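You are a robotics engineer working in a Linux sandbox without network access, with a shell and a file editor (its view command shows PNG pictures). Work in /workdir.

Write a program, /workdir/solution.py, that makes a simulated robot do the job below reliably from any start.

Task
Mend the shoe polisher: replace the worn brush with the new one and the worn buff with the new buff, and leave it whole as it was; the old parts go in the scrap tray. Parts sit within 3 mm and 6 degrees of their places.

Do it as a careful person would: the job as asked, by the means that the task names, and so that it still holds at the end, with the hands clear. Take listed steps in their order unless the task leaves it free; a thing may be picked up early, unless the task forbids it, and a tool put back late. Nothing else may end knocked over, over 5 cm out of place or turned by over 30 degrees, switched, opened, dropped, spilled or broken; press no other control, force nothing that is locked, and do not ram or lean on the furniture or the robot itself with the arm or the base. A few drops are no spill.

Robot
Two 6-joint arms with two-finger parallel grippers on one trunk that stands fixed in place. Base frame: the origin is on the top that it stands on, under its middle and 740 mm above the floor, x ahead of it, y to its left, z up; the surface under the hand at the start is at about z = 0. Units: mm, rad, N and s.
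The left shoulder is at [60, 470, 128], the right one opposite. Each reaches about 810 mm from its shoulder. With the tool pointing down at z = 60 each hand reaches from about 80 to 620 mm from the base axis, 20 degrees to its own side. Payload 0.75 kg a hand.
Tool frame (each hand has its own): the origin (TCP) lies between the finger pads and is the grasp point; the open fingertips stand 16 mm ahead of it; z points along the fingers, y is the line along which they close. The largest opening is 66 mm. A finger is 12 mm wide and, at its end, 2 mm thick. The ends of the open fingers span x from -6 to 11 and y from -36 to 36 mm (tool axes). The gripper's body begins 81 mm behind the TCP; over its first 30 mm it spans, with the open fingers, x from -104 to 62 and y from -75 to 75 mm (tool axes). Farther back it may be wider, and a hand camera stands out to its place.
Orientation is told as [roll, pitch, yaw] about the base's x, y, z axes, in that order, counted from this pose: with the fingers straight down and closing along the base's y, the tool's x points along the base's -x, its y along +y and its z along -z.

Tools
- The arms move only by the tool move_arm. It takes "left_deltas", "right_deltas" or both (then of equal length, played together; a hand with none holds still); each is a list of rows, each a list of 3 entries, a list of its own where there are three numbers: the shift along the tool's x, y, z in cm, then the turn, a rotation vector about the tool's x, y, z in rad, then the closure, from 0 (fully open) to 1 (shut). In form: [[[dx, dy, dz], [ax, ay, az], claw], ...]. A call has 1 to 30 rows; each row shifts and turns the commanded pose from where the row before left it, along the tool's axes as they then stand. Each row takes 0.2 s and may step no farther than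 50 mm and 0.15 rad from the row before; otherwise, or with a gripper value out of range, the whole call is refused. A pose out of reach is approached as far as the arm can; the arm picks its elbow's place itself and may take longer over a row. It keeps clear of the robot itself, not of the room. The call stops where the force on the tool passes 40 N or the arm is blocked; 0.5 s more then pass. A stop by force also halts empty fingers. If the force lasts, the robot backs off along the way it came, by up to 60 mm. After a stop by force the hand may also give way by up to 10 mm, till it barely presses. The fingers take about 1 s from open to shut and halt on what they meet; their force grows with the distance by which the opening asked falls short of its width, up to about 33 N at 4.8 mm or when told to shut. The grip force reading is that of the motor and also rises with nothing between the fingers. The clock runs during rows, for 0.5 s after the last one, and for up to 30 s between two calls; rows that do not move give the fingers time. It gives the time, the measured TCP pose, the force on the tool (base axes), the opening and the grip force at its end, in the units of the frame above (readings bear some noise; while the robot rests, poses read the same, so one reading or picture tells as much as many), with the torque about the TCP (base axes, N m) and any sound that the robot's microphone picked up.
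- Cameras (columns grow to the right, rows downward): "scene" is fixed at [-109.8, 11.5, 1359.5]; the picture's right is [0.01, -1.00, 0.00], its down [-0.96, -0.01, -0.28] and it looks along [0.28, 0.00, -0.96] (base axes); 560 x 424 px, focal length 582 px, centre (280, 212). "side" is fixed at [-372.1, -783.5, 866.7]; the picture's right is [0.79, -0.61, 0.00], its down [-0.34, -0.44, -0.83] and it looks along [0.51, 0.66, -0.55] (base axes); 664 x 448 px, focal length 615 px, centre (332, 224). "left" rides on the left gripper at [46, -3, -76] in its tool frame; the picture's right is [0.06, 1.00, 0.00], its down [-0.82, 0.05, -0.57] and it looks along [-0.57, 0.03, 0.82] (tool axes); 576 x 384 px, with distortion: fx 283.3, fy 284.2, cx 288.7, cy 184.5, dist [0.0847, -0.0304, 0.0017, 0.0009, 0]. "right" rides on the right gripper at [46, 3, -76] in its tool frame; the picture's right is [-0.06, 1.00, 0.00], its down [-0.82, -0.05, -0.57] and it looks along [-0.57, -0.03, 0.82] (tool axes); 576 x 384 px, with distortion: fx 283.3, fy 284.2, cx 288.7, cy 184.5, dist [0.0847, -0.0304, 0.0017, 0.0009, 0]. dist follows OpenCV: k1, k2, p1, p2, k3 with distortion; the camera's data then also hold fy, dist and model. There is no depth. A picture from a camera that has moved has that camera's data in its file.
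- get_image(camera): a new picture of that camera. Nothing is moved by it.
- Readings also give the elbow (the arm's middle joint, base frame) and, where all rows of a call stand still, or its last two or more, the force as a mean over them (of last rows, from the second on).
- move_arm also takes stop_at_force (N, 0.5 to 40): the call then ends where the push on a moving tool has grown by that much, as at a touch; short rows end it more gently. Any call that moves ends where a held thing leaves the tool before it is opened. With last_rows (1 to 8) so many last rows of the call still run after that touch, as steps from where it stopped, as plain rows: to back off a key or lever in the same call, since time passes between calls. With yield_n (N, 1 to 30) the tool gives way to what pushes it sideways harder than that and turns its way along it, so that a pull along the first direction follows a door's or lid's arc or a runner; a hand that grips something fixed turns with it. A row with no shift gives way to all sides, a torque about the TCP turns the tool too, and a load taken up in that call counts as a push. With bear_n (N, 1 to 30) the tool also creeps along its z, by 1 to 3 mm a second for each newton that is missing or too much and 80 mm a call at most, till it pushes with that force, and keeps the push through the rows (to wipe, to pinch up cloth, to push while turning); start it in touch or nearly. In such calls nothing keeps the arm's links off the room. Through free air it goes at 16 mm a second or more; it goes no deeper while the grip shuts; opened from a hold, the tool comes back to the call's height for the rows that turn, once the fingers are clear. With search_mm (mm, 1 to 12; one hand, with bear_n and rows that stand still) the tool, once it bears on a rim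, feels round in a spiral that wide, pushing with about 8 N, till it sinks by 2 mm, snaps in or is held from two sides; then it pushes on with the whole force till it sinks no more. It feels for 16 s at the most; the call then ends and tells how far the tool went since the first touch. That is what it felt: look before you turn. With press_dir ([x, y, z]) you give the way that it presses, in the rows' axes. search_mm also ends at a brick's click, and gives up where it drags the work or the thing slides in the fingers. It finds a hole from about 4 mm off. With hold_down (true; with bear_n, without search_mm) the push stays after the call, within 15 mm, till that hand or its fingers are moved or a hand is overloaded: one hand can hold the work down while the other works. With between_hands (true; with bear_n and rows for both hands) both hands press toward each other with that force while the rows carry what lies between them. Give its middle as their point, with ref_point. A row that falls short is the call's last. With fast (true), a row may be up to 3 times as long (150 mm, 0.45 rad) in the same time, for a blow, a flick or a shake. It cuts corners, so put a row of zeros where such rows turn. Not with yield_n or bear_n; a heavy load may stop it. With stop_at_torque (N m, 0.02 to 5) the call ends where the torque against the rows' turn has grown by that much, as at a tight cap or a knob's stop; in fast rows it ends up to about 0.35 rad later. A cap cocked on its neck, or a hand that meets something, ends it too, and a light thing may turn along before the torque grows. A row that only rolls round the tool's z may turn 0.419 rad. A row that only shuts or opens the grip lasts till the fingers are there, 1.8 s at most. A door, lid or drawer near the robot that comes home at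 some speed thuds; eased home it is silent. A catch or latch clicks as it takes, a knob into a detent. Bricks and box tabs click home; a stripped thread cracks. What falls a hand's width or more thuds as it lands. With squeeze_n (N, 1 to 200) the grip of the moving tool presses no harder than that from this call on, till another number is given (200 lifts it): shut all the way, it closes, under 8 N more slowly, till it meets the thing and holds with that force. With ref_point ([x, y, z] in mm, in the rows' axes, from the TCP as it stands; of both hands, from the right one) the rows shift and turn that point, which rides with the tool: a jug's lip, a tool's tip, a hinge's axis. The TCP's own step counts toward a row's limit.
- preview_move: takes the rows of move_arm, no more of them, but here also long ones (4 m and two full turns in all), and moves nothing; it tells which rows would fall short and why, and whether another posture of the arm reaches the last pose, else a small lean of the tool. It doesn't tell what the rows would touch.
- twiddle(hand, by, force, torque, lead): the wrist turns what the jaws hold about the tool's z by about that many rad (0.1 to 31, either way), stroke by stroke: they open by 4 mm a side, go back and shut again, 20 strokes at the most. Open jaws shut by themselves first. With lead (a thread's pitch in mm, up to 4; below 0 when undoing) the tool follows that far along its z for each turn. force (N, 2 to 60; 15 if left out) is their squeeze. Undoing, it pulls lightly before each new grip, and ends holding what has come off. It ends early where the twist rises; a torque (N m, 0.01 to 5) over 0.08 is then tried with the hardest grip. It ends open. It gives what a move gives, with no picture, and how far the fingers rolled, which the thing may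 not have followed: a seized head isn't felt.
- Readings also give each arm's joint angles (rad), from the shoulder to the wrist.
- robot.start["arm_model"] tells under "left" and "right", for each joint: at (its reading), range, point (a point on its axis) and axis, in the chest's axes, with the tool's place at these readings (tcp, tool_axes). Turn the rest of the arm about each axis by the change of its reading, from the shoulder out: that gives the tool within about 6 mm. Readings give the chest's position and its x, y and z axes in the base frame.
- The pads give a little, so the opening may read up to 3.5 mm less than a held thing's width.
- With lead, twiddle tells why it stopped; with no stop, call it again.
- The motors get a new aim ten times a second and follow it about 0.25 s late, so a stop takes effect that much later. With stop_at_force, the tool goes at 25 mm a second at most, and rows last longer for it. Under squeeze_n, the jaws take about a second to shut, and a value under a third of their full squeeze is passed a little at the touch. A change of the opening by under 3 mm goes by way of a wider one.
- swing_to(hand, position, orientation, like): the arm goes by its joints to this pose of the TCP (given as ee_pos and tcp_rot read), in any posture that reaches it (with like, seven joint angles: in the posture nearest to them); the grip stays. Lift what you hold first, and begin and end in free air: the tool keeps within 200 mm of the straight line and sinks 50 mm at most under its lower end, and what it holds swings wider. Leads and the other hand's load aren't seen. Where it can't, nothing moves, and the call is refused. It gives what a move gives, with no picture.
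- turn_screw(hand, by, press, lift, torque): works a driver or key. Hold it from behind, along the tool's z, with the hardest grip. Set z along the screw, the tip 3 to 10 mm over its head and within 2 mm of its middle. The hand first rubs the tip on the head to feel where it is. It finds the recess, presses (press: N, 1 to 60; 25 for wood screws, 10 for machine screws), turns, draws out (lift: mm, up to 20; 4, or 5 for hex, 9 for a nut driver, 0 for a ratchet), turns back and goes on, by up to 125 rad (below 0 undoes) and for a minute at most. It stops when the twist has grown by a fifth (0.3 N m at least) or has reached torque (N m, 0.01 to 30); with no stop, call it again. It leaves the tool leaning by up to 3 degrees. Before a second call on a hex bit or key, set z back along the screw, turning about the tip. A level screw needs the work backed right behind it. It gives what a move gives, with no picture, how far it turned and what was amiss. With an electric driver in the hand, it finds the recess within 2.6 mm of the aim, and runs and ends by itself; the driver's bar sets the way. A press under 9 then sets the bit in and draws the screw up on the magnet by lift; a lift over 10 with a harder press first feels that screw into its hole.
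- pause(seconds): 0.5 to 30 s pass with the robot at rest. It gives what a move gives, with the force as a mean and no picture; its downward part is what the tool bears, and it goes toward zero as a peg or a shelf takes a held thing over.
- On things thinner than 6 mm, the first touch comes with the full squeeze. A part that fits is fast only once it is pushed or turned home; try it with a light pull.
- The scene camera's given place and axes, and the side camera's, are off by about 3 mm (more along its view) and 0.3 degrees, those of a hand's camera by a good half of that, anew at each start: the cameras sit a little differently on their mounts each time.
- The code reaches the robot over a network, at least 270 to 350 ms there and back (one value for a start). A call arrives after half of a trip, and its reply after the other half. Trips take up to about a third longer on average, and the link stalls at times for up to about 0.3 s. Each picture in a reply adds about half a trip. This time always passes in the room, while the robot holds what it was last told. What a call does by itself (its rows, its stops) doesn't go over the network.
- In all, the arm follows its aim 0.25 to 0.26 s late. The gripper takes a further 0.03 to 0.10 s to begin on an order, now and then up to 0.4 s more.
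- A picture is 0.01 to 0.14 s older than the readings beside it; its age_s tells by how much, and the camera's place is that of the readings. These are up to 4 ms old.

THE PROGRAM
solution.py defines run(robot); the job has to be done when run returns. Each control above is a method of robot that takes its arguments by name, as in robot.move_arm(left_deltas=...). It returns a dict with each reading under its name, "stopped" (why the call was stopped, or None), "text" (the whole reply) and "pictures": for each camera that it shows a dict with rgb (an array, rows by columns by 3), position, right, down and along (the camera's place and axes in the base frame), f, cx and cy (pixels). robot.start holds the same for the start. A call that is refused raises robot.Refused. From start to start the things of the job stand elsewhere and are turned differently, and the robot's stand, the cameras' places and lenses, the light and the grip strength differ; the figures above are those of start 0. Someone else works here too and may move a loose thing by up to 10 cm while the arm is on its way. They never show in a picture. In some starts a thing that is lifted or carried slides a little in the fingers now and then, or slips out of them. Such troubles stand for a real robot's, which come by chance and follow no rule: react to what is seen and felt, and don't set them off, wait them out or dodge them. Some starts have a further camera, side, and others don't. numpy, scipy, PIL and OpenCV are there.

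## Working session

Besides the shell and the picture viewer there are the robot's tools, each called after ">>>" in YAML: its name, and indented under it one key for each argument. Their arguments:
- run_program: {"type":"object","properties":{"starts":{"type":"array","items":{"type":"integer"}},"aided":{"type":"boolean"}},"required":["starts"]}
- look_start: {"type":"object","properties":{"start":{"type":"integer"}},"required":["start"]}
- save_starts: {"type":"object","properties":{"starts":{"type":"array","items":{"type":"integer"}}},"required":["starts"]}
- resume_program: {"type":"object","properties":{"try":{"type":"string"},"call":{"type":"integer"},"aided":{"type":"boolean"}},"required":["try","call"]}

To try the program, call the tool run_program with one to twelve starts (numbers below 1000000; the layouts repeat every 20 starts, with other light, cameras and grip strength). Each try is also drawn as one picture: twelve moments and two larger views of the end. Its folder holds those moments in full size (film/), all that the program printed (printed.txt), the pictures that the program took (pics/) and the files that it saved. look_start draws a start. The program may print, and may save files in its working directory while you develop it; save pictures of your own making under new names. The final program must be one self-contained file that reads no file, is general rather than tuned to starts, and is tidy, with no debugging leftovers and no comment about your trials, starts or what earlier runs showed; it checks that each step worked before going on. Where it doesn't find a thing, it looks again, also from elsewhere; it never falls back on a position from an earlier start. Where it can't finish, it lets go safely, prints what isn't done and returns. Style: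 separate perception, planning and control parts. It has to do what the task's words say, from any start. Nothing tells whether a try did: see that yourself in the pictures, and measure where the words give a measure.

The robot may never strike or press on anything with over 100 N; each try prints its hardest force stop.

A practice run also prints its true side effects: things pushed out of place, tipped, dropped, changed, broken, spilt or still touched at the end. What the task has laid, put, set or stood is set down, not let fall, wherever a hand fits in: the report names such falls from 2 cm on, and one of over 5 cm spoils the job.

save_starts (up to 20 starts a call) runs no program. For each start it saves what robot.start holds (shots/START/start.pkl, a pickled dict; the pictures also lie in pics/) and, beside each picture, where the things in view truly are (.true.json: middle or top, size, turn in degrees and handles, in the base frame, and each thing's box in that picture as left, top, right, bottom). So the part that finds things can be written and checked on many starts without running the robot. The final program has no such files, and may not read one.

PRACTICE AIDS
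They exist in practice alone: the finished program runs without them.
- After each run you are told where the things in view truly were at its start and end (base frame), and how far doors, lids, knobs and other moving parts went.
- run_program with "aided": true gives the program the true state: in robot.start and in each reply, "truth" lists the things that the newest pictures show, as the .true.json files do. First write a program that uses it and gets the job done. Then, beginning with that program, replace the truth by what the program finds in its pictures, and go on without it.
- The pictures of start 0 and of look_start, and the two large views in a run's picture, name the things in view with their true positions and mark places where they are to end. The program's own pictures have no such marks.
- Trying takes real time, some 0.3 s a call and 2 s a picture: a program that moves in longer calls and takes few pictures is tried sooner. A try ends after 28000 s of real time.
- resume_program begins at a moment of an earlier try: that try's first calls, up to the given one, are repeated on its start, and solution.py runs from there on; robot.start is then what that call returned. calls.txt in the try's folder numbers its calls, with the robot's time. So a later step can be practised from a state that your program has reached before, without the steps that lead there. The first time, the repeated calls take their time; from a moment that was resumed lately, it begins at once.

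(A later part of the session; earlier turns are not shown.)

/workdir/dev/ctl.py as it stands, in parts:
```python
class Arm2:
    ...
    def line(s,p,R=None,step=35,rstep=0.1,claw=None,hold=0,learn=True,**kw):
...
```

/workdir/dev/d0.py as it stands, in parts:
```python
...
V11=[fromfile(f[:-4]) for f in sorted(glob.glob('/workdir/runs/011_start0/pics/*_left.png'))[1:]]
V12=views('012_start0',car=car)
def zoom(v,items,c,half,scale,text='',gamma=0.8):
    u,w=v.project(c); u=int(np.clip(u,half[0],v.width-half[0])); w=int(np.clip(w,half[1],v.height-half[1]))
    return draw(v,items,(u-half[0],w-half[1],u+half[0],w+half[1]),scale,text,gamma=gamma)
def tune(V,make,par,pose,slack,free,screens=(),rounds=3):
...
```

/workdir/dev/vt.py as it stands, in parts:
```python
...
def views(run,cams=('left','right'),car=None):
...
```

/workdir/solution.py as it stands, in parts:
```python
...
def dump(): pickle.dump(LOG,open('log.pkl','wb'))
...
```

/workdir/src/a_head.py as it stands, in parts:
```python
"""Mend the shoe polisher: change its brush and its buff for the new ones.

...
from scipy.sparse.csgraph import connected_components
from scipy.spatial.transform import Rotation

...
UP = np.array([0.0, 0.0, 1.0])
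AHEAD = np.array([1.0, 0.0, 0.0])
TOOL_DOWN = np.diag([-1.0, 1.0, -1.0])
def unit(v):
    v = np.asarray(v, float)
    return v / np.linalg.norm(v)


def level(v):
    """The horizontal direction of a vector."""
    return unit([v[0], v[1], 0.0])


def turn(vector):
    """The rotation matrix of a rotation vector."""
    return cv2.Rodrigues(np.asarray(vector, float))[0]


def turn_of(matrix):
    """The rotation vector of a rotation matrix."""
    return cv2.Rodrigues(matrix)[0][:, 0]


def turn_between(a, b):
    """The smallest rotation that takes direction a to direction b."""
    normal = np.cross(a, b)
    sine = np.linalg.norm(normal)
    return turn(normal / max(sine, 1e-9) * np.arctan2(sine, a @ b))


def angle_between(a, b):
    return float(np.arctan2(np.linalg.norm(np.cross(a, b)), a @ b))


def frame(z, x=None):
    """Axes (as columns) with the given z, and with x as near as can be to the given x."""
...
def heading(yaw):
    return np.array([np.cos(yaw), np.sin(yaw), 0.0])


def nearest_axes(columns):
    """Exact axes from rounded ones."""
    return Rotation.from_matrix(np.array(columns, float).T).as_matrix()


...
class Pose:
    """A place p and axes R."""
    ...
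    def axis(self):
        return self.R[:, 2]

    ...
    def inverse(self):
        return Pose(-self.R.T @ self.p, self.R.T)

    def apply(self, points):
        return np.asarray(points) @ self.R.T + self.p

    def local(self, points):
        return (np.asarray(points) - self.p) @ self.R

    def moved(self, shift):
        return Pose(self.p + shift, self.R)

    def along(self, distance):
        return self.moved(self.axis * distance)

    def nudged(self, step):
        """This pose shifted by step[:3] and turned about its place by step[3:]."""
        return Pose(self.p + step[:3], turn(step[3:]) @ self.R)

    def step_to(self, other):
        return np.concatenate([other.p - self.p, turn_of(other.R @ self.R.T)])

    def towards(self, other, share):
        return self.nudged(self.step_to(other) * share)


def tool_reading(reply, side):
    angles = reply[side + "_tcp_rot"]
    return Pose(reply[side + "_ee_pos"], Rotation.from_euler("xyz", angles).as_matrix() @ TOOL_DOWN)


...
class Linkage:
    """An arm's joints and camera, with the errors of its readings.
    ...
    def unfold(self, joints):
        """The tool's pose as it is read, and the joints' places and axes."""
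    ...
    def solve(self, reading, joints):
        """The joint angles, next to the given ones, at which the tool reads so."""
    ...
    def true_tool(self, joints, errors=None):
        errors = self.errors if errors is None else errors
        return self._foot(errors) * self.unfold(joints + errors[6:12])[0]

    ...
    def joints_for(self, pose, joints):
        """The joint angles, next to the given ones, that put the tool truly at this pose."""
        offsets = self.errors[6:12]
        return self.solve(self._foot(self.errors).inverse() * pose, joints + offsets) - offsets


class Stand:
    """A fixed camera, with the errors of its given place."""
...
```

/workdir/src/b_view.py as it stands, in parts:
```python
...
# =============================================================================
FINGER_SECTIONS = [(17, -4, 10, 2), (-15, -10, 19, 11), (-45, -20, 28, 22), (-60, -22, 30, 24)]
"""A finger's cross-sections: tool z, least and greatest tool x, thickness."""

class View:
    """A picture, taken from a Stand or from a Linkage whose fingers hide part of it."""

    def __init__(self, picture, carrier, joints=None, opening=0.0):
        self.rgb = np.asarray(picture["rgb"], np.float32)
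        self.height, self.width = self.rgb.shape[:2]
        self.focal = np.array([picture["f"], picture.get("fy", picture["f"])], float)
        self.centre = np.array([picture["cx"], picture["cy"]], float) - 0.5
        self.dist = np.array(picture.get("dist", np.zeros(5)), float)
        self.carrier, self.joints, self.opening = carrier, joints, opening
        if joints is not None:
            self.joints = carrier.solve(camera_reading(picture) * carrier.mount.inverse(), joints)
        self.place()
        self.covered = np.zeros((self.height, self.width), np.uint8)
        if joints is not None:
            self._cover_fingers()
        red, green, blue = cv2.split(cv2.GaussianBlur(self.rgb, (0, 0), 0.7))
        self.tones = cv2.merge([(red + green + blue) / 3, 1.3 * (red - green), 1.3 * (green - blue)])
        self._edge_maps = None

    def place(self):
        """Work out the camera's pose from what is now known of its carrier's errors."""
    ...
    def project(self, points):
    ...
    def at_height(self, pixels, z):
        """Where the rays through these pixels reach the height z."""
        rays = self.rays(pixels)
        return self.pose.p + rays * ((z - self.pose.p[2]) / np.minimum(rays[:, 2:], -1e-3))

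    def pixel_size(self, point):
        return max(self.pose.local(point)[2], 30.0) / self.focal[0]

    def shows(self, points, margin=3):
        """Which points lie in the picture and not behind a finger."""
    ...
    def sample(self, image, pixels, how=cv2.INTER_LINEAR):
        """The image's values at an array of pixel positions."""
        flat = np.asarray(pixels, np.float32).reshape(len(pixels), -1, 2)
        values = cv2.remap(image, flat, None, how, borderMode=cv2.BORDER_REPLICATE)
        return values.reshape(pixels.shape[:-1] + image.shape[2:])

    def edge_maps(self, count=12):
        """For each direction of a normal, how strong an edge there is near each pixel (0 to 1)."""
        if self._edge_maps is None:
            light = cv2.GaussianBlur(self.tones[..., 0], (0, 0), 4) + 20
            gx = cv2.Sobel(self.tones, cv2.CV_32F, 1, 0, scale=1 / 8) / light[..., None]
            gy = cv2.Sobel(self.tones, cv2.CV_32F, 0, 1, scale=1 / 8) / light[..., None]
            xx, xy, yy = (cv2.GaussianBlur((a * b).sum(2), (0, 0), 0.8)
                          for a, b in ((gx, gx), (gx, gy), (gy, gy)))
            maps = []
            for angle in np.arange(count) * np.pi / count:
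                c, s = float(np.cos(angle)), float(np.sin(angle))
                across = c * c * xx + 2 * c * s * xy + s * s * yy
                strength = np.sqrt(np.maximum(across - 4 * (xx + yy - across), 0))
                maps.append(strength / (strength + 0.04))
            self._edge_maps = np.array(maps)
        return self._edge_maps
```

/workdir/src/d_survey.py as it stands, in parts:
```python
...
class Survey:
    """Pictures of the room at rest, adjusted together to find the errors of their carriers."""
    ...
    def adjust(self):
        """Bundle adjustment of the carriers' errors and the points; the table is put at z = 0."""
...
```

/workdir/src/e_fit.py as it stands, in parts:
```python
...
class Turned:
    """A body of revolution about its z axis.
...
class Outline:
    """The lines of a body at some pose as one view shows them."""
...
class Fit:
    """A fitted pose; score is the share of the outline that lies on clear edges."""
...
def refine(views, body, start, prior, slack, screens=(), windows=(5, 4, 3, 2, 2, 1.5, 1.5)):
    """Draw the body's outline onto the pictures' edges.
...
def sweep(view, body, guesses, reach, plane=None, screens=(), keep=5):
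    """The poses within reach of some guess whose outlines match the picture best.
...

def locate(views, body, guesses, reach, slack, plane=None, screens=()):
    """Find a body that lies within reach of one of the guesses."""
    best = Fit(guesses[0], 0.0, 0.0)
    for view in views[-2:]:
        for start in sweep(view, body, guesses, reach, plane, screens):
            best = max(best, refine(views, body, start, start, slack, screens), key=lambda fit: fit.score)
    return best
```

View /workdir/v/a.png

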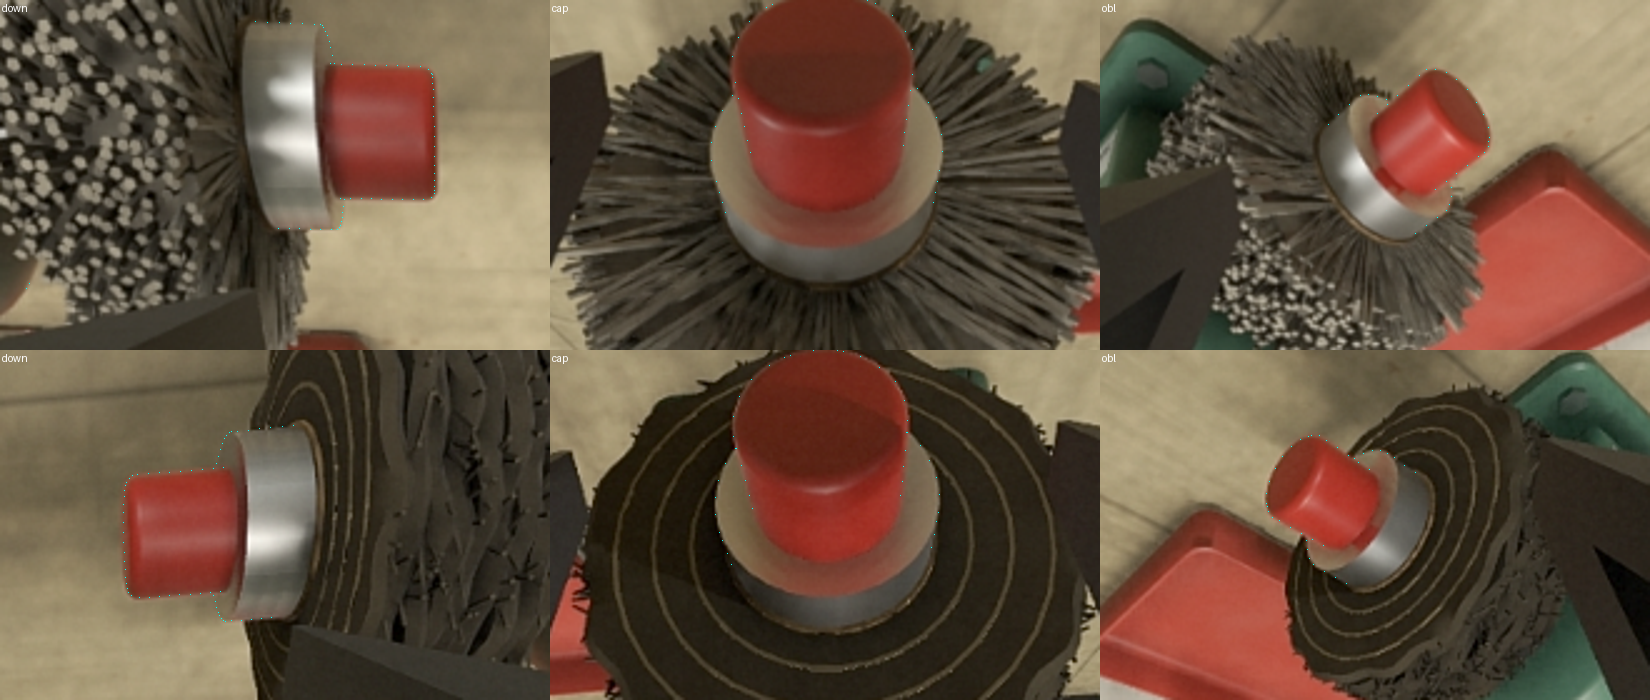

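```bash
cd /workdir
cat > dev/sh.py <<'E'
exec(open('/workdir/dev/vt.py').read())
def shot(i):
    st=pickle.load(open(f'/workdir/shots/{i}/start.pkl','rb')); T={}
    for c in('scene','side','left','right'):
        try: d=json.load(open(f'/workdir/shots/{i}/pics/000_{c}.true.json'))
        except: continue
        for t in (d if isinstance(d,list) else d['things']):
            if 'centre' in t: T[t['name']]=t
    T['c']=np.array(T['worn brush']['centre'])-[0,119,0] if 'worn brush' in T else np.array(T['worn buff']['centre'])+[0,119,0]
    V={}
    for c,p in st['pictures'].items():
        if c in('left','right'):
            k=Linkage(st,c); V[c]=View(p,k,k.zero,66)
        else: V[c]=View(p,Stand(p))
    return st,T,V
E
cat > /tmp/t7.py <<'E'
exec(open('/workdir/dev/sh.py').read())
import matplotlib
E
python3 /tmp/t7.py 2>&1 | tail -1
cat > /tmp/t7.py <<'E'
exec(open('/workdir/dev/sh.py').read())
im=Image.new('RGB',(900,700),'white'); d=ImageDraw.Draw(im)
X=lambda a,b:(300+a*330,300-b*260)
for t in np.arange(-1,2,0.25): d.line([X(t,-2),X(t,2)],fill='#ddd'); d.line([X(-2,t-.5),X(2,t-.5)],fill='#ddd'); d.text(X(t,1.1),str(t),fill='black'); d.text(X(-.9,t-.5),str(t-.5),fill='black')
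for i in range(20):
    st,T,V=shot(i); v=V['scene']
    L=np.log(cv2.GaussianBlur(v.rgb,(0,0),1.0)+6); ch=np.dstack([L[...,0]-L[...,1],L[...,2]-L[...,1],L[...,1]])
    g=np.array([[[x,y,0.] for x in range(40,520,12)] for y in range(-400,400,12)]); s=v.sample(ch,v.project(g)).reshape(-1,3); s=s[s[:,2]>np.median(s[:,2])]; ref=np.median(s,0)
    print(i,ref,np.exp(ref[2]).round(),v.pose.p.round(),round(v.focal[0]),v.rgb.shape[:2],end=' | ' if i%2==0 else '\n')
    c=T['c']; pts={'green':[c+[x,y,45] for x in(-20,0,20) for y in(-40,0,40)],'gray':[c+[x,119,48] for x in(-20,0,20)],'black':[c+[x,-119,48] for x in(-20,0,20)],'magenta':[c+[0,s_,12] for s_ in(-165,165)],'cyan':[[x,y,0] for x in(60,110) for y in range(-300,301,100)]}
    for n,col in(('new brush','brown'),('new buff','orange')):
        if n in T: pts[col]=[np.array(T[n]['centre'])+heading(np.radians(T[n]['yaw']))*u+[0,0,z] for u,z in((0,50),(-25,42),(25,42),(-35,20))]
    if 'scrap tray' in T: pts['red']=[np.array(T['scrap tray']['centre'])+heading(np.radians(T['scrap tray']['yaw']))*u for u in range(-120,121,40)]
    for col,p in pts.items():
        for a,b,l in v.sample(ch,v.project(np.array(p,float))[None])[0]-ref:
            if l<-1.3 and col not in('black',) and a<0.1: continue
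            x,y=X(a,b); d.ellipse([x-2,y-2,x+2,y+2],fill=col)
im.save('/workdir/v/a.png')
E
python3 /tmp/t7.py
```

```text
ModuleNotFoundError: No module named 'matplotlib'
0 [ 0.12 -0.29  4.97] 145.0 [-110.   12. 1360.] 582 (424, 560) | 1 [ 0.07 -0.23  4.82] 125.0 [-127.   84. 1398.] 582 (424, 560)
2 [ 0.14 -0.27  4.81] 123.0 [ 122.   31. 1376.] 582 (424, 560) | 3 [ 0.02 -0.22  5.01] 151.0 [  22. -310. 1033.] 476 (424, 560)
4 [ 0.04 -0.23  5.03] 153.0 [  42.  -68. 1024.] 536 (424, 560) | 5 [ 0.03 -0.21  4.97] 143.0 [-190.  -47. 1337.] 582 (424, 560)
6 [ 0.04 -0.18  4.99] 147.0 [-173. -140. 1368.] 582 (424, 560) | 7 [ 0.04 -0.18  4.98] 145.0 [  71. -102. 1012.] 490 (424, 560)
8 [ 0.1  -0.3   4.88] 132.0 [  61.  -20. 1076.] 519 (424, 560) | 9 [ 0.11 -0.29  4.94] 140.0 [ 202.  -34. 1210.] 486 (424, 560)
10 [ 0.1  -0.27  4.85] 128.0 [ -14.  -89. 1028.] 501 (424, 560) | 11 [ 0.03 -0.18  5.05] 156.0 [-175.  -20. 1045.] 473 (424, 560)
12 [ 0.13 -0.28  4.86] 130.0 [ 285. -130. 1165.] 575 (424, 560) | 13 [ 0.1  -0.25  4.98] 146.0 [  16.  -89. 1030.] 517 (424, 560)
14 [ 0.08 -0.25  4.78] 119.0 [  64.   27. 1108.] 548 (424, 560) | 15 [ 0.07 -0.2   4.88] 132.0 [  84.   38. 1016.] 475 (424, 560)
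16 [ 0.06 -0.24  5.03] 153.0 [ 442. -109. 1380.] 582 (424, 560) | 17 [ 0.06 -0.2   5.08] 161.0 [ -30.   44. 1002.] 492 (424, 560)
18 [ 0.06 -0.23  4.99] 147.0 [-116.  104. 1090.] 409 (424, 560) | 19 [ 0.05 -0.23  5.02] 152.0 [-109.  -58. 1338.] 582 (424, 560)
```

View /workdir/v/a.png

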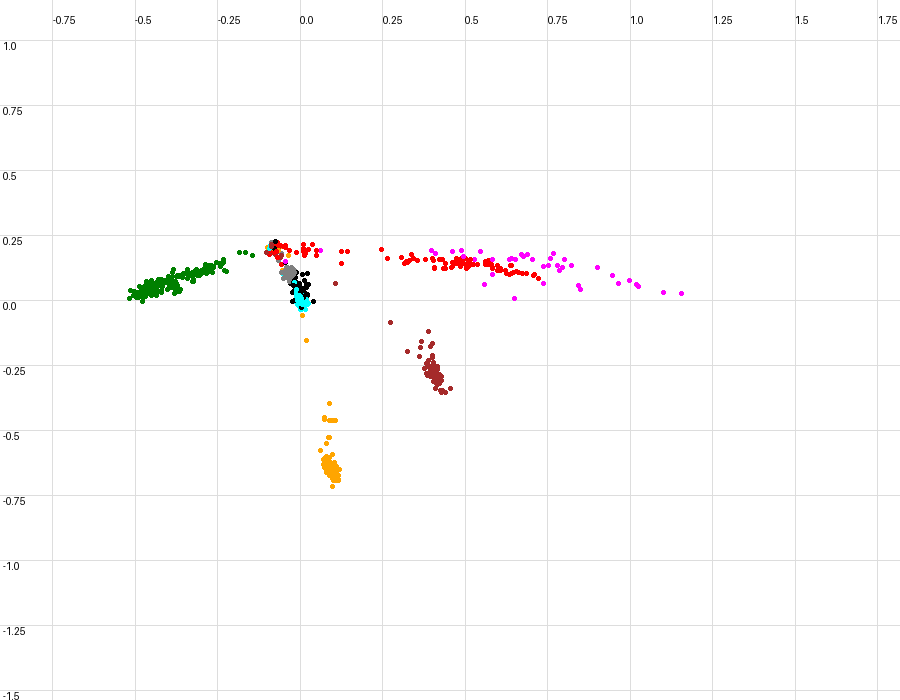

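```bash
cd /workdir; python3 - <<'E'
s=open('/workdir/src/b_view.py').read()
s=s.replace('''FINGER_SECTIONS = [''','''FINGER_SECTIONS = [''')
s=s.replace('''

class View:''','''
WOOD = np.array([0.07, -0.24])
COLOURS = {"green": (-1.5, -0.2, -0.2, 0.28), "red": (0.24, 4.0, -0.1, 0.6), "brown": (0.22, 0.9, -0.8, -0.12),
           "yellow": (-0.1, 0.24, -3.0, -0.36), "table": (-0.07, 0.08, -0.12, 0.08)}
"""Ranges of log(red / green) and log(blue / green), counted from those of the table's wood."""


class View:''',1)
s=s.replace('''        self._edge_maps = None

    def place''','''        self._edge_maps, self._chroma, self._sums = None, None, {}

    def place''')
s=s.replace('''    def edge_maps(self''','''    def coloured(self, colour):
        """Which pixels have this colour."""
        if self._chroma is None:
            logs = np.log(cv2.GaussianBlur(self.rgb, (0, 0), 0.9) + 6)
            chroma = logs[..., [0, 2]] - logs[..., 1:2]
            wood = np.all(np.abs(chroma - WOOD) < 0.15, -1) & (logs[..., 1] > np.median(logs[..., 1]))
            reference = np.median(chroma[wood], 0) if wood.sum() > 2000 else WOOD
            self._chroma = chroma - reference, logs[..., 1] - np.percentile(logs[..., 1], 80)
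        (chroma, light), (r0, r1, b0, b1) = self._chroma, COLOURS[colour]
        inside = (chroma[..., 0] > r0) & (chroma[..., 0] < r1) & (chroma[..., 1] > b0) & (chroma[..., 1] < b1)
        return inside & (self.covered == 0) & (light > (-0.8 if colour == "table" else -2.3))

    def running_sums(self, colour):
        """Along each row, the sum of the evidence for a thing of this colour; bare table counts against."""
        if colour not in self._sums:
            evidence = np.pad(self.coloured(colour) - 0.7 * self.coloured("table"), 1)
            self._sums[colour] = (np.cumsum(evidence, 1) - evidence / 2).astype(np.float32)
        return self._sums[colour]

    def blobs(self, mask, height, least):
        """The places, at this height, of the mask's patches that cover at least so many square mm."""
        mask = cv2.morphologyEx(mask.astype(np.uint8), cv2.MORPH_CLOSE, np.ones((3, 3)))
        _, _, stats, middles = cv2.connectedComponentsWithStats(mask)
        if len(stats) < 2:
            return []
        places = self.at_height(middles[1:], height)
        areas = stats[1:, 4] * (self.pose.local(places)[:, 2] / self.focal[0]) ** 2
        return [places[i] for i in np.argsort(-areas) if areas[i] > least and on_bench(places[i])]

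    def edge_maps(self''')
open('/workdir/src/b_view.py','w').write(s)
s=open('/workdir/src/a_head.py').read()
s=s.replace('''def nearest_axes(''','''def on_bench(point):
    """Whether a point lies in the part of the bench that the arms can work on."""
    return -60 < point[0] < 680 and abs(point[1]) < 580


def grid(reach, step):
    """Horizontal shifts that cover a disc, the shortest first."""
    line = np.arange(-np.floor(reach / step), reach / step + 1e-6) * step
    shifts = np.array([[x, y, 0.0] for x in line for y in line if np.hypot(x, y) <= reach + step / 2])
    return shifts[np.argsort(np.linalg.norm(shifts, axis=1), kind="stable")]


def circle(radius, z, count=16):
    return np.array([heading(angle) * radius + UP * z for angle in np.arange(count) * 2 * np.pi / count])


def nearest_axes(''')
open('/workdir/src/a_head.py','w').write(s)
E
cat > src/f_figure.py <<'E'


# =============================================================================
# Perception: finding a thing by its colours
# =============================================================================
class Figure:
    """Convex pieces, each a colour and its corners, about a level z axis with x pointing up."""

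    def __init__(self, *pieces):
        self.pieces = pieces

    def cover(self, views, pose, shifts):
        """For each shift of the pose, the evidence within the pieces' silhouettes; and their area."""
        evidence, area = np.zeros(len(shifts)), 1e-6
        for view, (colour, corners) in itertools.product(views, self.pieces):
            placed = pose.apply(corners)
            if view.pose.local(placed)[:, 2].min() < 45:
                continue
            hull = placed[cv2.convexHull(view.project(placed).astype(np.float32), returnPoints=False)[:, 0]]
            ring = np.vstack([np.linspace(a, b, int(np.linalg.norm(b - a) / 4) + 1, endpoint=False)
                              for a, b in zip(hull, np.roll(hull, -1, 0))])
            pixels = view.project(ring + shifts[:, None])
            rise = (np.roll(pixels[..., 1], -1, 1) - np.roll(pixels[..., 1], 1, 1)) / 2
            rise *= view.pixel_size(pose.p) ** 2
            evidence += (view.sample(view.running_sums(colour), pixels + 1) * rise).sum(1)
            area += pixels[0, :, 0] @ rise[0]
        return evidence, area

    def match(self, views, guess, reach, swing):
        """The best pose within reach of the guess, and turned by no more than swing from it."""
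        for _ in range(5):
            shifts, best = grid(reach, reach / 6), None
            for angle in np.linspace(-swing, swing, 2 * int(max(2, swing / 0.09)) + 1):
                turned = guess.nudged(np.array([0, 0, 0, 0, 0, angle]))
                evidence, area = self.cover(views, turned, shifts)
                evidence -= 1e-3 * (np.linalg.norm(shifts, axis=1) + 50 * abs(angle))
                if best is None or evidence.max() > best[0]:
                    best = evidence.max(), area, turned.moved(shifts[evidence.argmax()])
            guess, reach, swing = best[2], reach / 2.5, min(swing / 2, 0.12)
        return Fit(guess, best[0] / best[1], best[1])

    def find(self, view, height):
        """The best match anywhere on the bench."""
        colour, corners = self.pieces[0]
        _, length, width = np.ptp(corners, axis=0)
        places = view.blobs(view.coloured(colour), height, 0.12 * length * width)[:4]
        fits = [self.match([view], Pose(place, frame([0, 1, 0])), 0.35 * max(length, width), np.pi / 2)
                for place in places]
        return max(fits, key=lambda fit: fit.score, default=Fit(None, 0.0, 0.0))


def drum_corners(radius, low, high):
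    return np.vstack([circle(radius, low), circle(radius, high)])


def box_corners(*ranges):
    return np.array(list(itertools.product(*ranges)), float)


POLISHER_FIGURE = Figure(
    ("green", np.vstack([drum_corners(50, -55, 55), drum_corners(30, -75, 75),
                         box_corners((-90, -85), (-56, 56), (-66, 66))])),
    ("red", drum_corners(14, 152, 176)), ("red", drum_corners(14, -176, -152)))
TRAY_FIGURE = Figure(("red", np.vstack([box_corners((-15, 15), (-60, 60), (-145, 145)),
                                        box_corners((-15, 15), (-67.5, 67.5), (-138, 138))])))
WHEEL_FIGURES = {colour: Figure((colour, drum_corners(54, -18, 18))) for colour in ("brown", "yellow")}
E
cat > /tmp/t8.py <<'E'
exec(open('/workdir/dev/sh.py').read())
yw=lambda p:np.degrees(np.arctan2(p.axis[1],p.axis[0]))
for i in range(20):
    st,T,V=shot(i); v=V['scene']; o=f'{i:2d}'; t=time.time()
    for fig,h,c,y in((POLISHER_FIGURE,95,T['c'],90),(TRAY_FIGURE,15,*[(T['scrap tray']['centre'],T['scrap tray']['yaw']) if 'scrap tray' in T else (None,0)][0]),
        (WHEEL_FIGURES['brown'],63,T['new brush']['centre'],T['new brush']['yaw']+90),(WHEEL_FIGURES['yellow'],63,T['new buff']['centre'],T['new buff']['yaw']+90)):
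        f=fig.find(v,h)
        o+=' | %.2f '%f.score+('%4.0f %4.0f %4.0f'%(*(f.pose.p-c)[:2],(yw(f.pose)-y+90)%180-90) if f.pose is not None and c is not None else ' '*14)
    print(o,round(time.time()-t,1))
E
python3 /tmp/t8.py
```

```text
 0 | 0.87   -5   -5   -0 | 0.71    0   -4   -0 | 0.00                | 0.50   -9    1   -7 0.5
 1 | 0.90   -2   -4    0 | 0.54    4  -33    0 | 0.67   -2   -5   -0 | 0.88   -3   -4   -0 0.4
 2 | 0.87    2   -2   -0 | 0.75    6    1    1 | 0.33    3   -3   -0 | 0.52    5   -2    2 0.7
 3 | 0.89   -4    3    0 | 0.50    0    5   -0 | 0.85   -3    1    0 | 0.52   -2    3    0 0.5
 4 | 0.90   -6    5   -0 | 0.53   -4    6   -1 | 0.58  -10   -0   -2 | 0.25   -9    5   -8 0.6
 5 | 0.90  -10    2   -0 | 0.77   -6    3   -1 | 0.82  -10    1   -2 | 0.17  -10    8  -10 0.6
 6 | 0.90    0   -7    0 | 0.31    6   -5    1 | 0.25   -9  -19   -6 | 0.87    2   -5   -1 0.7
 7 | 0.88    0   -9   -0 | 0.22    6   -8    0 | 0.40    3   -4    9 | 0.78    3  -11    1 0.6
 8 | 0.87   -2    5   -0 | 0.54    2    8   -0 | 0.89    0    6    0 | 0.94   -3    4    0 0.6
 9 | 0.90    5   -6   -0 | 0.99                | 0.85    6   -8   -1 | 0.47    6   -8   -0 0.6
10 | 0.90   -1    1    0 | 0.75    4    1    0 | 0.82   -2   -3    2 | 0.80   -1    3   -2 0.6
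11 | 0.88   -1    5   -0 | 0.88    3    6   -0 | 0.83    2    5    0 | 0.87   -2    5   -1 0.7
12 | 0.91    4   -5   -0 | 1.00                | 0.86    7   -6   -2 | 0.42    2   -8   -2 0.4
13 | 0.91   -7    2   -0 | 0.79   -3    1   -0 | 0.85   -6    2    0 | 0.65   -8    3    2 0.6
14 | 0.89   -9    1   -0 | 0.78   -6    0    0 | 0.23   -6   -2   -1 | 0.89   -8    2    2 0.6
15 | 0.81   -8    0   -1 | 0.75   -5   -0    0 | 0.39  -11   -4    1 | 0.34   -8    2   -1 0.6
16 | 0.59   -3    2    0 | 0.99   -3    3    0 | 0.66   -4    1    3 | 0.91   -2    3    0 0.6
17 | 0.90   -3   -4   -0 | 0.62    3   -9   -0 | 0.57   -2   -5    2 | 0.79   -4   -5    1 0.5
18 | 0.88   -0    7   -0 | 0.97    4    7    0 | 0.90   -3    5    0 | 0.87   -1    9   -2 0.7
19 | 0.88   -1    8   -0 | 0.72    4    8    0 | 0.38  -10    2    4 | 0.86    0    9   -1 0.7
```

```bash
cd /workdir; python3 - <<'E'
s=open('/workdir/src/e_fit.py').read()
a=s.index('def locate(')
s=s[:a]+'''def locate(views, body, guesses, reach, slack, plane=None, screens=(), prior=None):
    """Find a body that lies within reach of one of the guesses."""
    best = Fit(guesses[0], 0.0, 0.0)
    for view in views[-2:]:
        for start in sweep(view, body, guesses, reach, plane, screens):
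            fit = refine(views, body, start, prior or start, slack, screens)
            best = max(best, fit, key=lambda entry: entry.score)
    return best
'''
open('/workdir/src/e_fit.py','w').write(s)
s=open('/workdir/src/a_head.py').read()
s=s.replace('from scipy.spatial.transform','from scipy.spatial import cKDTree\nfrom scipy.spatial.transform')
s=s.replace('''# =============================================================================
# Geometry''','''
class Mishap(Exception):
    """A step did not work; it may be tried again."""


class Failure(Exception):
    """The job cannot be finished."""


# =============================================================================
# Geometry''',1)
s=s.replace('''    def nudged(self, step):''','''    def spun(self, vector):
        """This pose turned about its own axes."""
        return Pose(self.p, self.R @ turn(vector))

    def flipped(self):
        return self.spun([np.pi, 0, 0])

    def nudged(self, step):''')
open('/workdir/src/a_head.py','w').write(s)
E
cat > src/g_things.py <<'E'


# =============================================================================
# Perception: the things of the job
# =============================================================================
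AXIS_HEIGHT = 95.0
PIN_TIP = 166.3
"""Places on the shaft are told as distances from the polisher's middle."""
CRADLED_HEIGHT = 62.5
TRAY_HALF = np.array([15.0, 67.5, 145.0])
TRAY_FLOOR = 4.0


class Kind:
    """A kind of part; its z axis points outward on the shaft, and seat is the place of its middle."""

    def __init__(self, radius, half, seat, width, body):
        self.radius, self.half, self.seat, self.width, self.body = radius, half, seat, width, body
        self.skin = np.vstack([drum_corners(r, -half, half) for r in np.arange(radius, 0, -16)])

    def depth_below(self, pose):
        """How far the part reaches below its middle at this pose."""
        rise = abs(pose.axis[2])
        return self.half * rise + self.radius * np.sqrt(max(1 - rise ** 2, 0))


def mirrored(corners):
    return [(-z, radius) for z, radius in corners[::-1]] + corners


CAP = Kind(14.0, 12.0, 164.3, 28.0, Turned(
    [(-12, 0), (-12, 13.9), (10.7, 13.9), (12, 12.7), (12, 0)], rings=[(11.5, 13.3)]))
SPACER = Kind(21.0, 7.0, 144.8, 42.0, Turned(
    mirrored([(7, 21), (7, 0)]), rings=mirrored([(7, 21), (7, 7.7)])))
WHEEL = Kind(54.0, 18.0, 119.0, 35.0, Turned(
    mirrored([(18, 53), (18, 0)]), rings=mirrored([(18, 22), (18, 7.5)]), fuzzy=[(-19, 19)]))
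MOTOR = [(52, 49.9), (66, 43.5), (75, 29.4), (75, 12), (95, 12), (95, 24), (100.7, 24)]
BARE_POLISHER = Turned(
    mirrored(MOTOR + [(100.7, 5.9), (152.6, 5.9), (152.6, 3.9), (PIN_TIP, 3.9), (PIN_TIP, 0)]),
    rings=mirrored([(50.3, 50.2)]))
WHOLE_POLISHER = Turned(
    mirrored(MOTOR + [(100.7, 54), (137, 54), (137, 21), (152, 21), (152, 13.9), (174.7, 13.9),
                      (176, 12.7), (176, 0)]),
    rings=mirrored([(50.3, 50.2)]), fuzzy=[(-138, -100), (100, 138)])


class Part:
    """A loose part and where it was last seen or left."""

    def __init__(self, name, kind, pose, figure=None):
        self.name, self.kind, self.pose, self.figure = name, kind, pose, figure
        self.cradle = None


class End:
    """One end of the shaft with its parts; the frame's z points outward from the polisher's middle."""

    def __init__(self, name, pose, new):
        self.name, self.pose, self.new = name, pose, new
        self.worn = Part("worn " + name, WHEEL, pose.along(WHEEL.seat))
        self.spacer = Part(name + " spacer", SPACER, pose.along(SPACER.seat))
        self.cap = Part(name + " cap", CAP, pose.along(CAP.seat))

    def place_of(self, pose):
        return self.pose.local(pose.p)[2]

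    def carries(self, part):
        """Whether the part is on the shaft."""
        x, y, place = self.pose.local(part.pose.p)
        return np.hypot(x, y) < 6 and 0 < place - part.kind.half < PIN_TIP


def find_polisher(views, guess):
    """The polisher's exact pose, its z axis pointing to the robot's left."""
    fit = locate(views, WHOLE_POLISHER, [guess.moved(UP * dz) for dz in (-3, 0, 3)], 10,
                 [4, 8, 8, 0.03, 0.01, 0.01], UP)
    axis = fit.pose.axis * np.sign(fit.pose.axis[1])
    return Fit(Pose(fit.pose.p, frame(axis)), fit.score, fit.length)


def rim_lightness(views, wheel):
    """How light the top of a wheel's rim looks beside the table; bristles are lighter than a worn buff."""
    angles = np.linspace(-0.6, 0.6, 15)
    rim = wheel.apply([[52 * np.cos(a), 52 * np.sin(a), z] for a in angles for z in range(-10, 11, 4)])
    shares = []
    for view in views:
        shown = view.shows(rim)
        if shown.mean() > 0.7 and view.coloured("table").sum() > 2000:
            light = view.sample(view.tones, view.project(rim[shown])[None])[0, :, 0]
            shares.append(np.percentile(light, 85) / np.median(view.tones[..., 0][view.coloured("table")]))
    return float(np.median(shares)) if shares else 0.0


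def find_on_shaft(views, end, part, screens):
    """A part that sits somewhere on the shaft."""
    places = np.arange(part.kind.seat - 2, PIN_TIP + part.kind.half, 3.0)
    guesses = [end.pose.along(place) for place in places]
    fits = [refine(views, part.kind.body, guess, guess, [0.7, 0.7, 4, 0.02, 0.02, 0.01], screens)
            for guess in guesses]
    return max(fits, key=lambda fit: fit.score * min(fit.length / 60, 1))


def find_in_hand(view, kind, expected, screens=()):
    """A held part, which may have slid along the finger pads or tipped between them.

    The y axis of the expected pose of a cap or spacer is the line along which the fingers close.
    """
    if kind is WHEEL:
        return locate([view], kind.body, [expected], 25, [15, 15, 0.5, 0.02, 0.02, 0.01],
                      expected.axis, screens, expected)
    guesses = [expected.moved(view.pose.axis * depth).spun([0, tip, 0])
               for depth in (0, -4, 4, -8, 8) for tip in (0, -0.17, 0.17, -0.35, 0.35)]
    return locate([view], kind.body, guesses, 10, [6, 0.8, 6, 0.02, 0.2, 0.01], None, screens, expected)


def resting_poses(kind, point, floor):
    """The ways in which a part can rest with its middle over the point."""
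    place = np.array([point[0], point[1], floor])
    standing = Pose(place + UP * kind.half, np.eye(3))
    yaws = np.arange(8) * np.pi / 8
    return [standing] + [Pose(place + UP * kind.radius, frame(heading(yaw))) for yaw in yaws]


def resting_slack(pose):
    """How a resting part may move without leaving its support."""
    return [8, 8, 0.8, 0.02, 0.02, 0.01] if abs(pose.axis[2]) > 0.7 else [0.8, 8, 8, 0.3, 0.02, 0.01]


def find_resting(views, kind, guesses, reach, screens):
    """A part that rests within reach of one of the guesses."""
    best = Fit(guesses[0], 0.0, 0.0)
    for standing in (True, False):
        alike = [guess for guess in guesses if (abs(guess.axis[2]) > 0.7) == standing]
        if alike:
            fit = locate(views, kind.body, alike, reach, resting_slack(alike[0]), UP, screens)
            best = max(best, fit, key=lambda entry: entry.score)
    return best
E
cat > src/h_plan.py <<'E'


# =============================================================================
# Planning: the room
# =============================================================================
class Solid:
    """A box with three half sizes, or a drum with a radius and a half length."""

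    def __init__(self, pose, half):
        self.pose, self.half = pose, np.asarray(half, float)

    def distances(self, points):
        local = np.abs(self.pose.local(points))
        if len(self.half) == 2:
            local = np.stack([np.hypot(local[..., 0], local[..., 1]), local[..., 2]], -1)
        over = local - self.half
        return np.linalg.norm(np.maximum(over, 0), axis=-1) + np.minimum(over.max(-1), 0)


def column(point, radius, height):
    return Solid(Pose([point[0], point[1], 0.0], np.eye(3)), [radius, height])


class Room:
    """What is known to stand where."""

    def __init__(self, shoulders):
        self.robot = [column([-10, 0], 60, 700)]
        for shoulder in shoulders:
            self.robot += [column(shoulder, 115, 22), column(shoulder, 72, 170)]
        self.polisher, self.tray, self.parts, self.clutter = None, None, [], None

    def solids(self, but=()):
        solids = list(self.robot)
        if self.polisher is not None:
            foot = self.polisher.moved(-UP * AXIS_HEIGHT)
            solids += [Solid(self.polisher, half) for half in ([51, 66], [36, 76], [24, 100.7], [6, PIN_TIP])]
            solids += [Solid(foot, [14, 61, 71]), Solid(foot, [70, 42, 58])]
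        if self.tray is not None:
            for i, sign in itertools.product((1, 2), (-1, 1)):
                wall = np.where(np.arange(3) == i, 1.5, TRAY_HALF)
                solids.append(Solid(self.tray.moved(self.tray.R[:, i] * sign * (TRAY_HALF[i] - 1.5)), wall))
        for part in self.parts:
            if part not in but:
                solids.append(Solid(part.pose, [part.kind.radius, part.kind.half]))
            if part.cradle is not None:
                solids.append(Solid(part.cradle, [13, 50, 32]))
        return solids

    def note_clutter(self, points):
        """Keep those of the surveyed points that belong to no known thing."""
        points = points[(points[:, 2] > 12) & (points[:, 2] < 300)]
        points = points[np.min([solid.distances(points) for solid in self.solids()], 0) > 22]
        if len(points) > 2:
            company = cKDTree(points).query(points, 3)[0][:, 2]
            self.clutter = cKDTree(points[company < 45]) if np.any(company < 45) else None

    def distances(self, points, but=()):
        """How far each point is from the nearest thing; the table does not count."""
        nearest = np.min([solid.distances(points) for solid in self.solids(but)], 0)
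        if self.clutter is not None:
            nearest = np.minimum(nearest, self.clutter.query(points, distance_upper_bound=90)[0] - 12)
        return nearest

    def in_tray(self, point, margin=0.0):
        return self.tray is not None and np.all(np.abs(self.tray.local(point)[1:]) < TRAY_HALF[1:] - margin)

    def floor(self, point):
        return TRAY_FLOOR if self.in_tray(point) else 0.0

    def screens(self, but=()):
        """The round things that can hide a part from a camera."""
        return [(BARE_POLISHER, self.polisher)] + [(part.kind.body, part.pose) for part in self.parts
                                                   if part not in but]


# =============================================================================
# Planning: the hand
# =============================================================================
HAND_BODY = np.vstack([
    [[x, y, z] for x in np.linspace(-104, 62, 8) for y in np.linspace(-75, 75, 7) for z in (-81, -115)
     if z == -81 or abs(y) == 75 or x in (-104, 62)],
    box_corners((-104, -50), (-30, 0, 30), (-160,)), circle(45, -160, 8), circle(50, -215, 8)])
CAMERA_PLACE = np.array([46.0, 0.0, -76.0])
CAMERA_DIP = 0.607
"""The angle between the tool's z and its camera's line of sight."""
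STANDOFF = 45.0
PARKING_LEAN = np.radians(40)


def finger_points(opening):
    return np.array([[x, side * (opening / 2 + y), z] for z, x0, x1, thick in FINGER_SECTIONS
                     for x in (x0, (x0 + x1) / 2, x1) for y in (0, thick) for side in (-1, 1)]) - UP


def leaning(away, pitch):
    """Tool axes that point against `away` and down by the pitch, with the camera on the low side."""
    c, s = np.cos(pitch), np.sin(pitch)
    return frame(-away * c - UP * s, away * s - UP * c)


def looking(target, away, elevation, distance):
    """The tool pose from which the camera sees the target just beyond the fingertips."""
    R = leaning(away, elevation + CAMERA_DIP - 0.3)
    eye = target + distance * (away * np.cos(elevation) + UP * np.sin(elevation))
    return Pose(eye - R @ CAMERA_PLACE, R)


def hold_for(kind, slant):
    """The tool's pose in a part's frame, whose x points to the side from which the hand comes.

    A wheel is held by its faces, with the fingertips clear of the flange.  A cap or spacer is held
    by its rim, the tool slanted to its axis and the fingertips just short of its inner face.
    """
    if kind is WHEEL:
        return Pose([43, 0, 0], frame([-1, 0, 0], [0, 1, 0]))
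    c, s = np.cos(slant), np.sin(slant)
    return Pose([16 * s - 6 * c - 2.5, 0, 16 * c + 6 * s + 1.5 - kind.half], frame([-s, 0, -c], [-c, 0, s]))


def regular(pose, tool):
    """A held part's pose, spun about its axis so that its x points to the hand."""
    return Pose(pose.p, frame(pose.axis, -tool.axis))


def both_ways(kind, pose):
    """A part's pose and, if its two ends are alike, the reversed one."""
    return [pose] if kind is CAP else [pose, pose.flipped()]


class Planner:
    """Chooses poses and routes for one arm."""

    def __init__(self, room, arm, other):
        self.room, self.arm, self.other, self.linkage = room, arm, other, arm.linkage

    def posture(self, pose):
        """The elbow-up joint angles for a tool pose, or None if it is out of reach."""
        linkage = self.linkage
        joints = np.array([linkage.zero[0], 0.0, 1.9, 0.0, 1.2, 0.0])
        now, then = level(linkage.true_tool(joints).p - linkage.shoulder), level(pose.p - linkage.shoulder)
        joints[0] += turn_of(turn_between(now, then)) @ linkage.axes[0]
        axes = linkage.true_tool(joints).R
        joints = linkage.joints_for(Pose(pose.p, turn_between(axes[:, 2], pose.axis) @ axes), joints)
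        joints[5] += turn_of(pose.R @ linkage.true_tool(joints).R.T) @ linkage.unfold(joints)[2][5]
        joints = linkage.joints_for(pose, joints)
        if joints[4] < 0:
            joints = linkage.joints_for(pose, joints * [1, 1, 1, 1, -1, 1] + [0, 0, 0, np.pi, 0, np.pi])
        joints = (joints + np.pi) % (2 * np.pi) - np.pi
        miss = linkage.true_tool(joints).step_to(pose)
        within = np.all((joints > linkage.limits[:, 0] + 0.06) & (joints < linkage.limits[:, 1] - 0.06))
        return joints if within and joints[4] > 0.2 and np.abs(miss).max() < 0.05 else None

    def clearances(self, poses, opening, but=(), load=None):
        """For each tool pose, the room round the hand's body, and round the fingers with their load."""
        near = finger_points(opening)
        if load is not None:
            near = np.vstack([near, load])
        points = np.array([pose.apply(np.vstack([HAND_BODY, near])) for pose in poses])
        distances = self.room.distances(points, but)
        others = cKDTree(self.other.pose.apply(np.vstack([HAND_BODY, finger_points(66)])))
        distances = np.minimum(distances, others.query(points, distance_upper_bound=90)[0] - 20)
        body = np.minimum(distances, points[..., 2])[:, :len(HAND_BODY)].min(1)
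        return body, distances[:, len(HAND_BODY):].min(1), points[:, len(HAND_BODY):, 2].min(1)

    def choose(self, options, opening, but=(), load=None):
        """The best of (cost, tool poses, result) options; tight and awkward poses cost more."""
        least, best = np.inf, None
        for cost, poses, result in sorted(options, key=lambda option: option[0]):
            if cost >= least:
                break
            body, fingers, lowest = (values.min() for values in self.clearances(poses, opening, but, load))
            cost += 8 * max(25 - body, 0) + 15 * max(10 - fingers, 0)
            if body < 3 or fingers < -1.5 or lowest < -1.5 or cost >= least:
                continue
            postures = [self.posture(pose) for pose in (poses[0], poses[-1])]
            if all(joints is not None for joints in postures) and np.ptp(postures, axis=0).max() < 1.2:
                cost += 25 * abs(postures[0][3]) + 20 * abs(postures[0][5])
                if cost < least:
                    least, best = cost, result
        return best

    def route(self, goal):
        """Joint angles up from where the hand is, across as low as there is room, and down to the goal."""
        arm, last = self.arm, self.posture(goal)
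        if last is None:
            raise Mishap("a pose is out of reach")
        start, least, best = arm.pose, np.inf, None
        load = None if arm.held is None else arm.hold.apply(arm.held.kind.skin)
        low = min(start.p[2], goal.p[2])
        for height in np.arange(low, max(low, 330) + 1, 25):
            rise = self.line(start, arm.joints, start.moved(UP * max(height - start.p[2], 0)))
            fall = self.line(goal, last, goal.moved(UP * max(height - goal.p[2], 0)))
            count = int(np.abs((fall[-1] - rise[-1]) * [18, 18, 14, 11, 11, 10]).max()) + 2
            path = np.vstack([rise[:-1], np.linspace(rise[-1], fall[-1], count), fall[-2::-1]])
            poses = [self.linkage.true_tool(joints) for joints in path]
            room = np.min(self.clearances(poses, arm.opening, [arm.held], load), 0)
            cost = np.sum(np.maximum(22 - room, 0) ** 2) + 0.6 * height
            cost += 1e4 * np.sum(room < min(4, room[0] - 1, room[-1] - 1))
            cost += 1e4 * np.sum((path < self.linkage.limits[:, 0]) | (path > self.linkage.limits[:, 1]))
            if cost < least:
                least, best = cost, path[1:]
            if 0.6 * (height + 25) > least:
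                break
        if least > 1e4:
            raise Mishap("no free route")
        return best

    def line(self, start, joints, goal, step=25.0):
        """Joint angles along a straight line, beginning with the given ones."""
        span = start.step_to(goal)
        count = int(np.ceil(max(np.linalg.norm(span[:3]), 250 * np.linalg.norm(span[3:])) / step))
        path = [joints]
        for i in range(count):
            path.append(self.linkage.joints_for(start.towards(goal, (i + 1) / count), path[-1]))
        return np.array(path)

    def rest(self):
        """A pose in which the arm is out of the way and hides nothing."""
        return Pose([self.linkage.shoulder[0] + 230, 0.93 * self.linkage.shoulder[1], 320], TOOL_DOWN)

    def viewpoint(self, target, distance, elevation, away=None):
        """A pose for looking at the target, if possible from the given side."""
        away = level(self.linkage.shoulder - target if away is None else away)
        options = []
        for swing, more, rise in itertools.product(np.arange(-3, 3.1, 0.4) + 0.2, (0, 40, 90), (0, 0.2)):
            pose = looking(target, turn(UP * swing) @ away, elevation + rise, distance + more)
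            options.append((150 * abs(swing) + more + 300 * rise + 0.0, [pose], pose))
        return self.choose([option for option in options if option[1][0].p[2] > 60], 66)

    def survey_poses(self, end):
        """Varied poses round one end of the polisher, all well above it."""
        out = level(end.axis)
        front = np.cross(out, UP) * np.sign(np.cross(out, UP)[0])
        spots = [(0, 120, 320, -front, 90, 0), (120, 200, 230, -front, 90, 0), (30, 140, 215, -front, 60, 0),
                 (110, 140, 230, out, 40, 1), (0, 190, 205, -front, 90, 0), (-60, 220, 215, out - front, 72, 0),
                 (0, 215, 205, out, 60, 0), (10, 215, 215, out, 42, 0), (-90, 150, 215, out - 0.4 * front, 108, 0)]
        poses = []
        for ahead, outward, z, away, pitch, sideways in spots:
            R = leaning(unit(away), np.radians(pitch))
            place = end.p + front * ahead + out * outward + UP * (z - end.p[2])
            poses.append(Pose(place, frame(R[:, 2], -front) if sideways else R))
        return [pose for pose in poses if self.choose([(0, [pose], True)], 66)]

    def grasp(self, part, mounted):
        """The tool pose for taking a part where it is."""
        kind, options = part.kind, []
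        standing = abs(part.pose.axis[2]) > 0.7
        if standing:
            upright = Pose(part.pose.p, frame(UP))
            sides = [(0, upright.spun(UP * yaw)) for yaw in np.arange(16) * np.pi / 8]
            slants = [] if kind is WHEEL else [(0, 40), (60, 30), (200, 20)]
        else:
            ways = [part.pose] if mounted and kind is not WHEEL else both_ways(kind, part.pose)
            sides = [(200 * abs(roll), Pose(way.p, frame(way.axis)).spun(UP * roll))
                     for way in ways for roll in (0, -0.25, 0.25, -0.5, 0.5)]
            slants = [(0, 60)] if kind is WHEEL else [(0, 60), (80, 70)]
        for (side_cost, side), (slant_cost, slant) in itertools.product(sides, slants):
            tool = side * hold_for(kind, np.radians(slant))
            options.append((side_cost + slant_cost, [tool, tool.along(-STANDOFF)], tool))
        return self.choose(options, opening_for(kind), [part])

    def mounting(self, end):
        """The held part's hold and its pose at its seat, as seen by the hand that brings it there."""
        part, options = self.arm.held, []
        for hold, roll in itertools.product(both_ways(part.kind, self.arm.hold), (0, -0.25, 0.25, -0.5, 0.5)):
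            seat = end.pose.along(part.kind.seat).spun(UP * roll)
            before = seat.along(PIN_TIP + 14 + part.kind.half - part.kind.seat)
            options.append((200 * abs(roll), [before * hold.inverse(), seat * hold.inverse()], (hold, seat)))
        return self.choose(options, opening_for(part.kind), [part])

    def parking(self, near, bare):
        """The tool pose that sets the held part down on bare table, standing if it can."""
        part, hold = self.arm.held, self.arm.hold
        kind = part.kind
        spots = np.array([near[0], near[1], 0.0]) + grid(260, 26)
        rims = spots[:, None] + circle(kind.radius + 12, 10)
        room = self.room.distances(rims, [part]).min(1)
        slant = angle_between(-UP, hold.axis)
        tip = np.pi / 2 if kind is WHEEL else min(PARKING_LEAN - slant, 0)
        options = []
        for spot, rim, free in zip(spots, rims, room):
            if free < 22 or not on_bench(spot) or self.room.in_tray(spot) or not bare(rim):
                continue
            cost = 0.6 * np.linalg.norm(spot[:2] - near[:2]) + 3 * max(75 - free, 0)
            for yaw in np.arange(8) * np.pi / 4:
                pose = Pose(spot, turn(UP * yaw) @ turn([0, -np.pi / 2 if kind is WHEEL else tip, 0]))
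                tool = pose.moved(UP * kind.depth_below(pose)) * hold.inverse()
                options.append((cost, [tool, tool.along(-STANDOFF).moved(UP * 20)], tool))
        return self.choose(options, opening_for(kind), [part])

    def scrapping(self):
        """The tool pose that lays the held wheel's lower edge in the tray, and where it then comes to lie."""
        part, tray, options = self.arm.held, self.room.tray, []
        for slot, sign, tilt, way in itertools.product((-84, -72, -60, 60, 72, 84), (-1, 1), (30, 36, 44), (0, 1)):
            lying = Pose(tray.along(slot).p * [1, 1, 0] + UP * (TRAY_FLOOR + WHEEL.half), np.eye(3))
            others = [other for other in self.room.parts if other is not part and other.pose.p[2] < 50]
            gap = min([np.linalg.norm((other.pose.p - lying.p)[:2]) - other.kind.radius for other in others] + [99])
            away, c, s = tray.axis * sign, np.cos(np.radians(tilt)), np.sin(np.radians(tilt))
            up_face, face = away * c + UP * s, UP * c - away * s
            edge = lying.p - UP * WHEEL.half - away * WHEEL.radius
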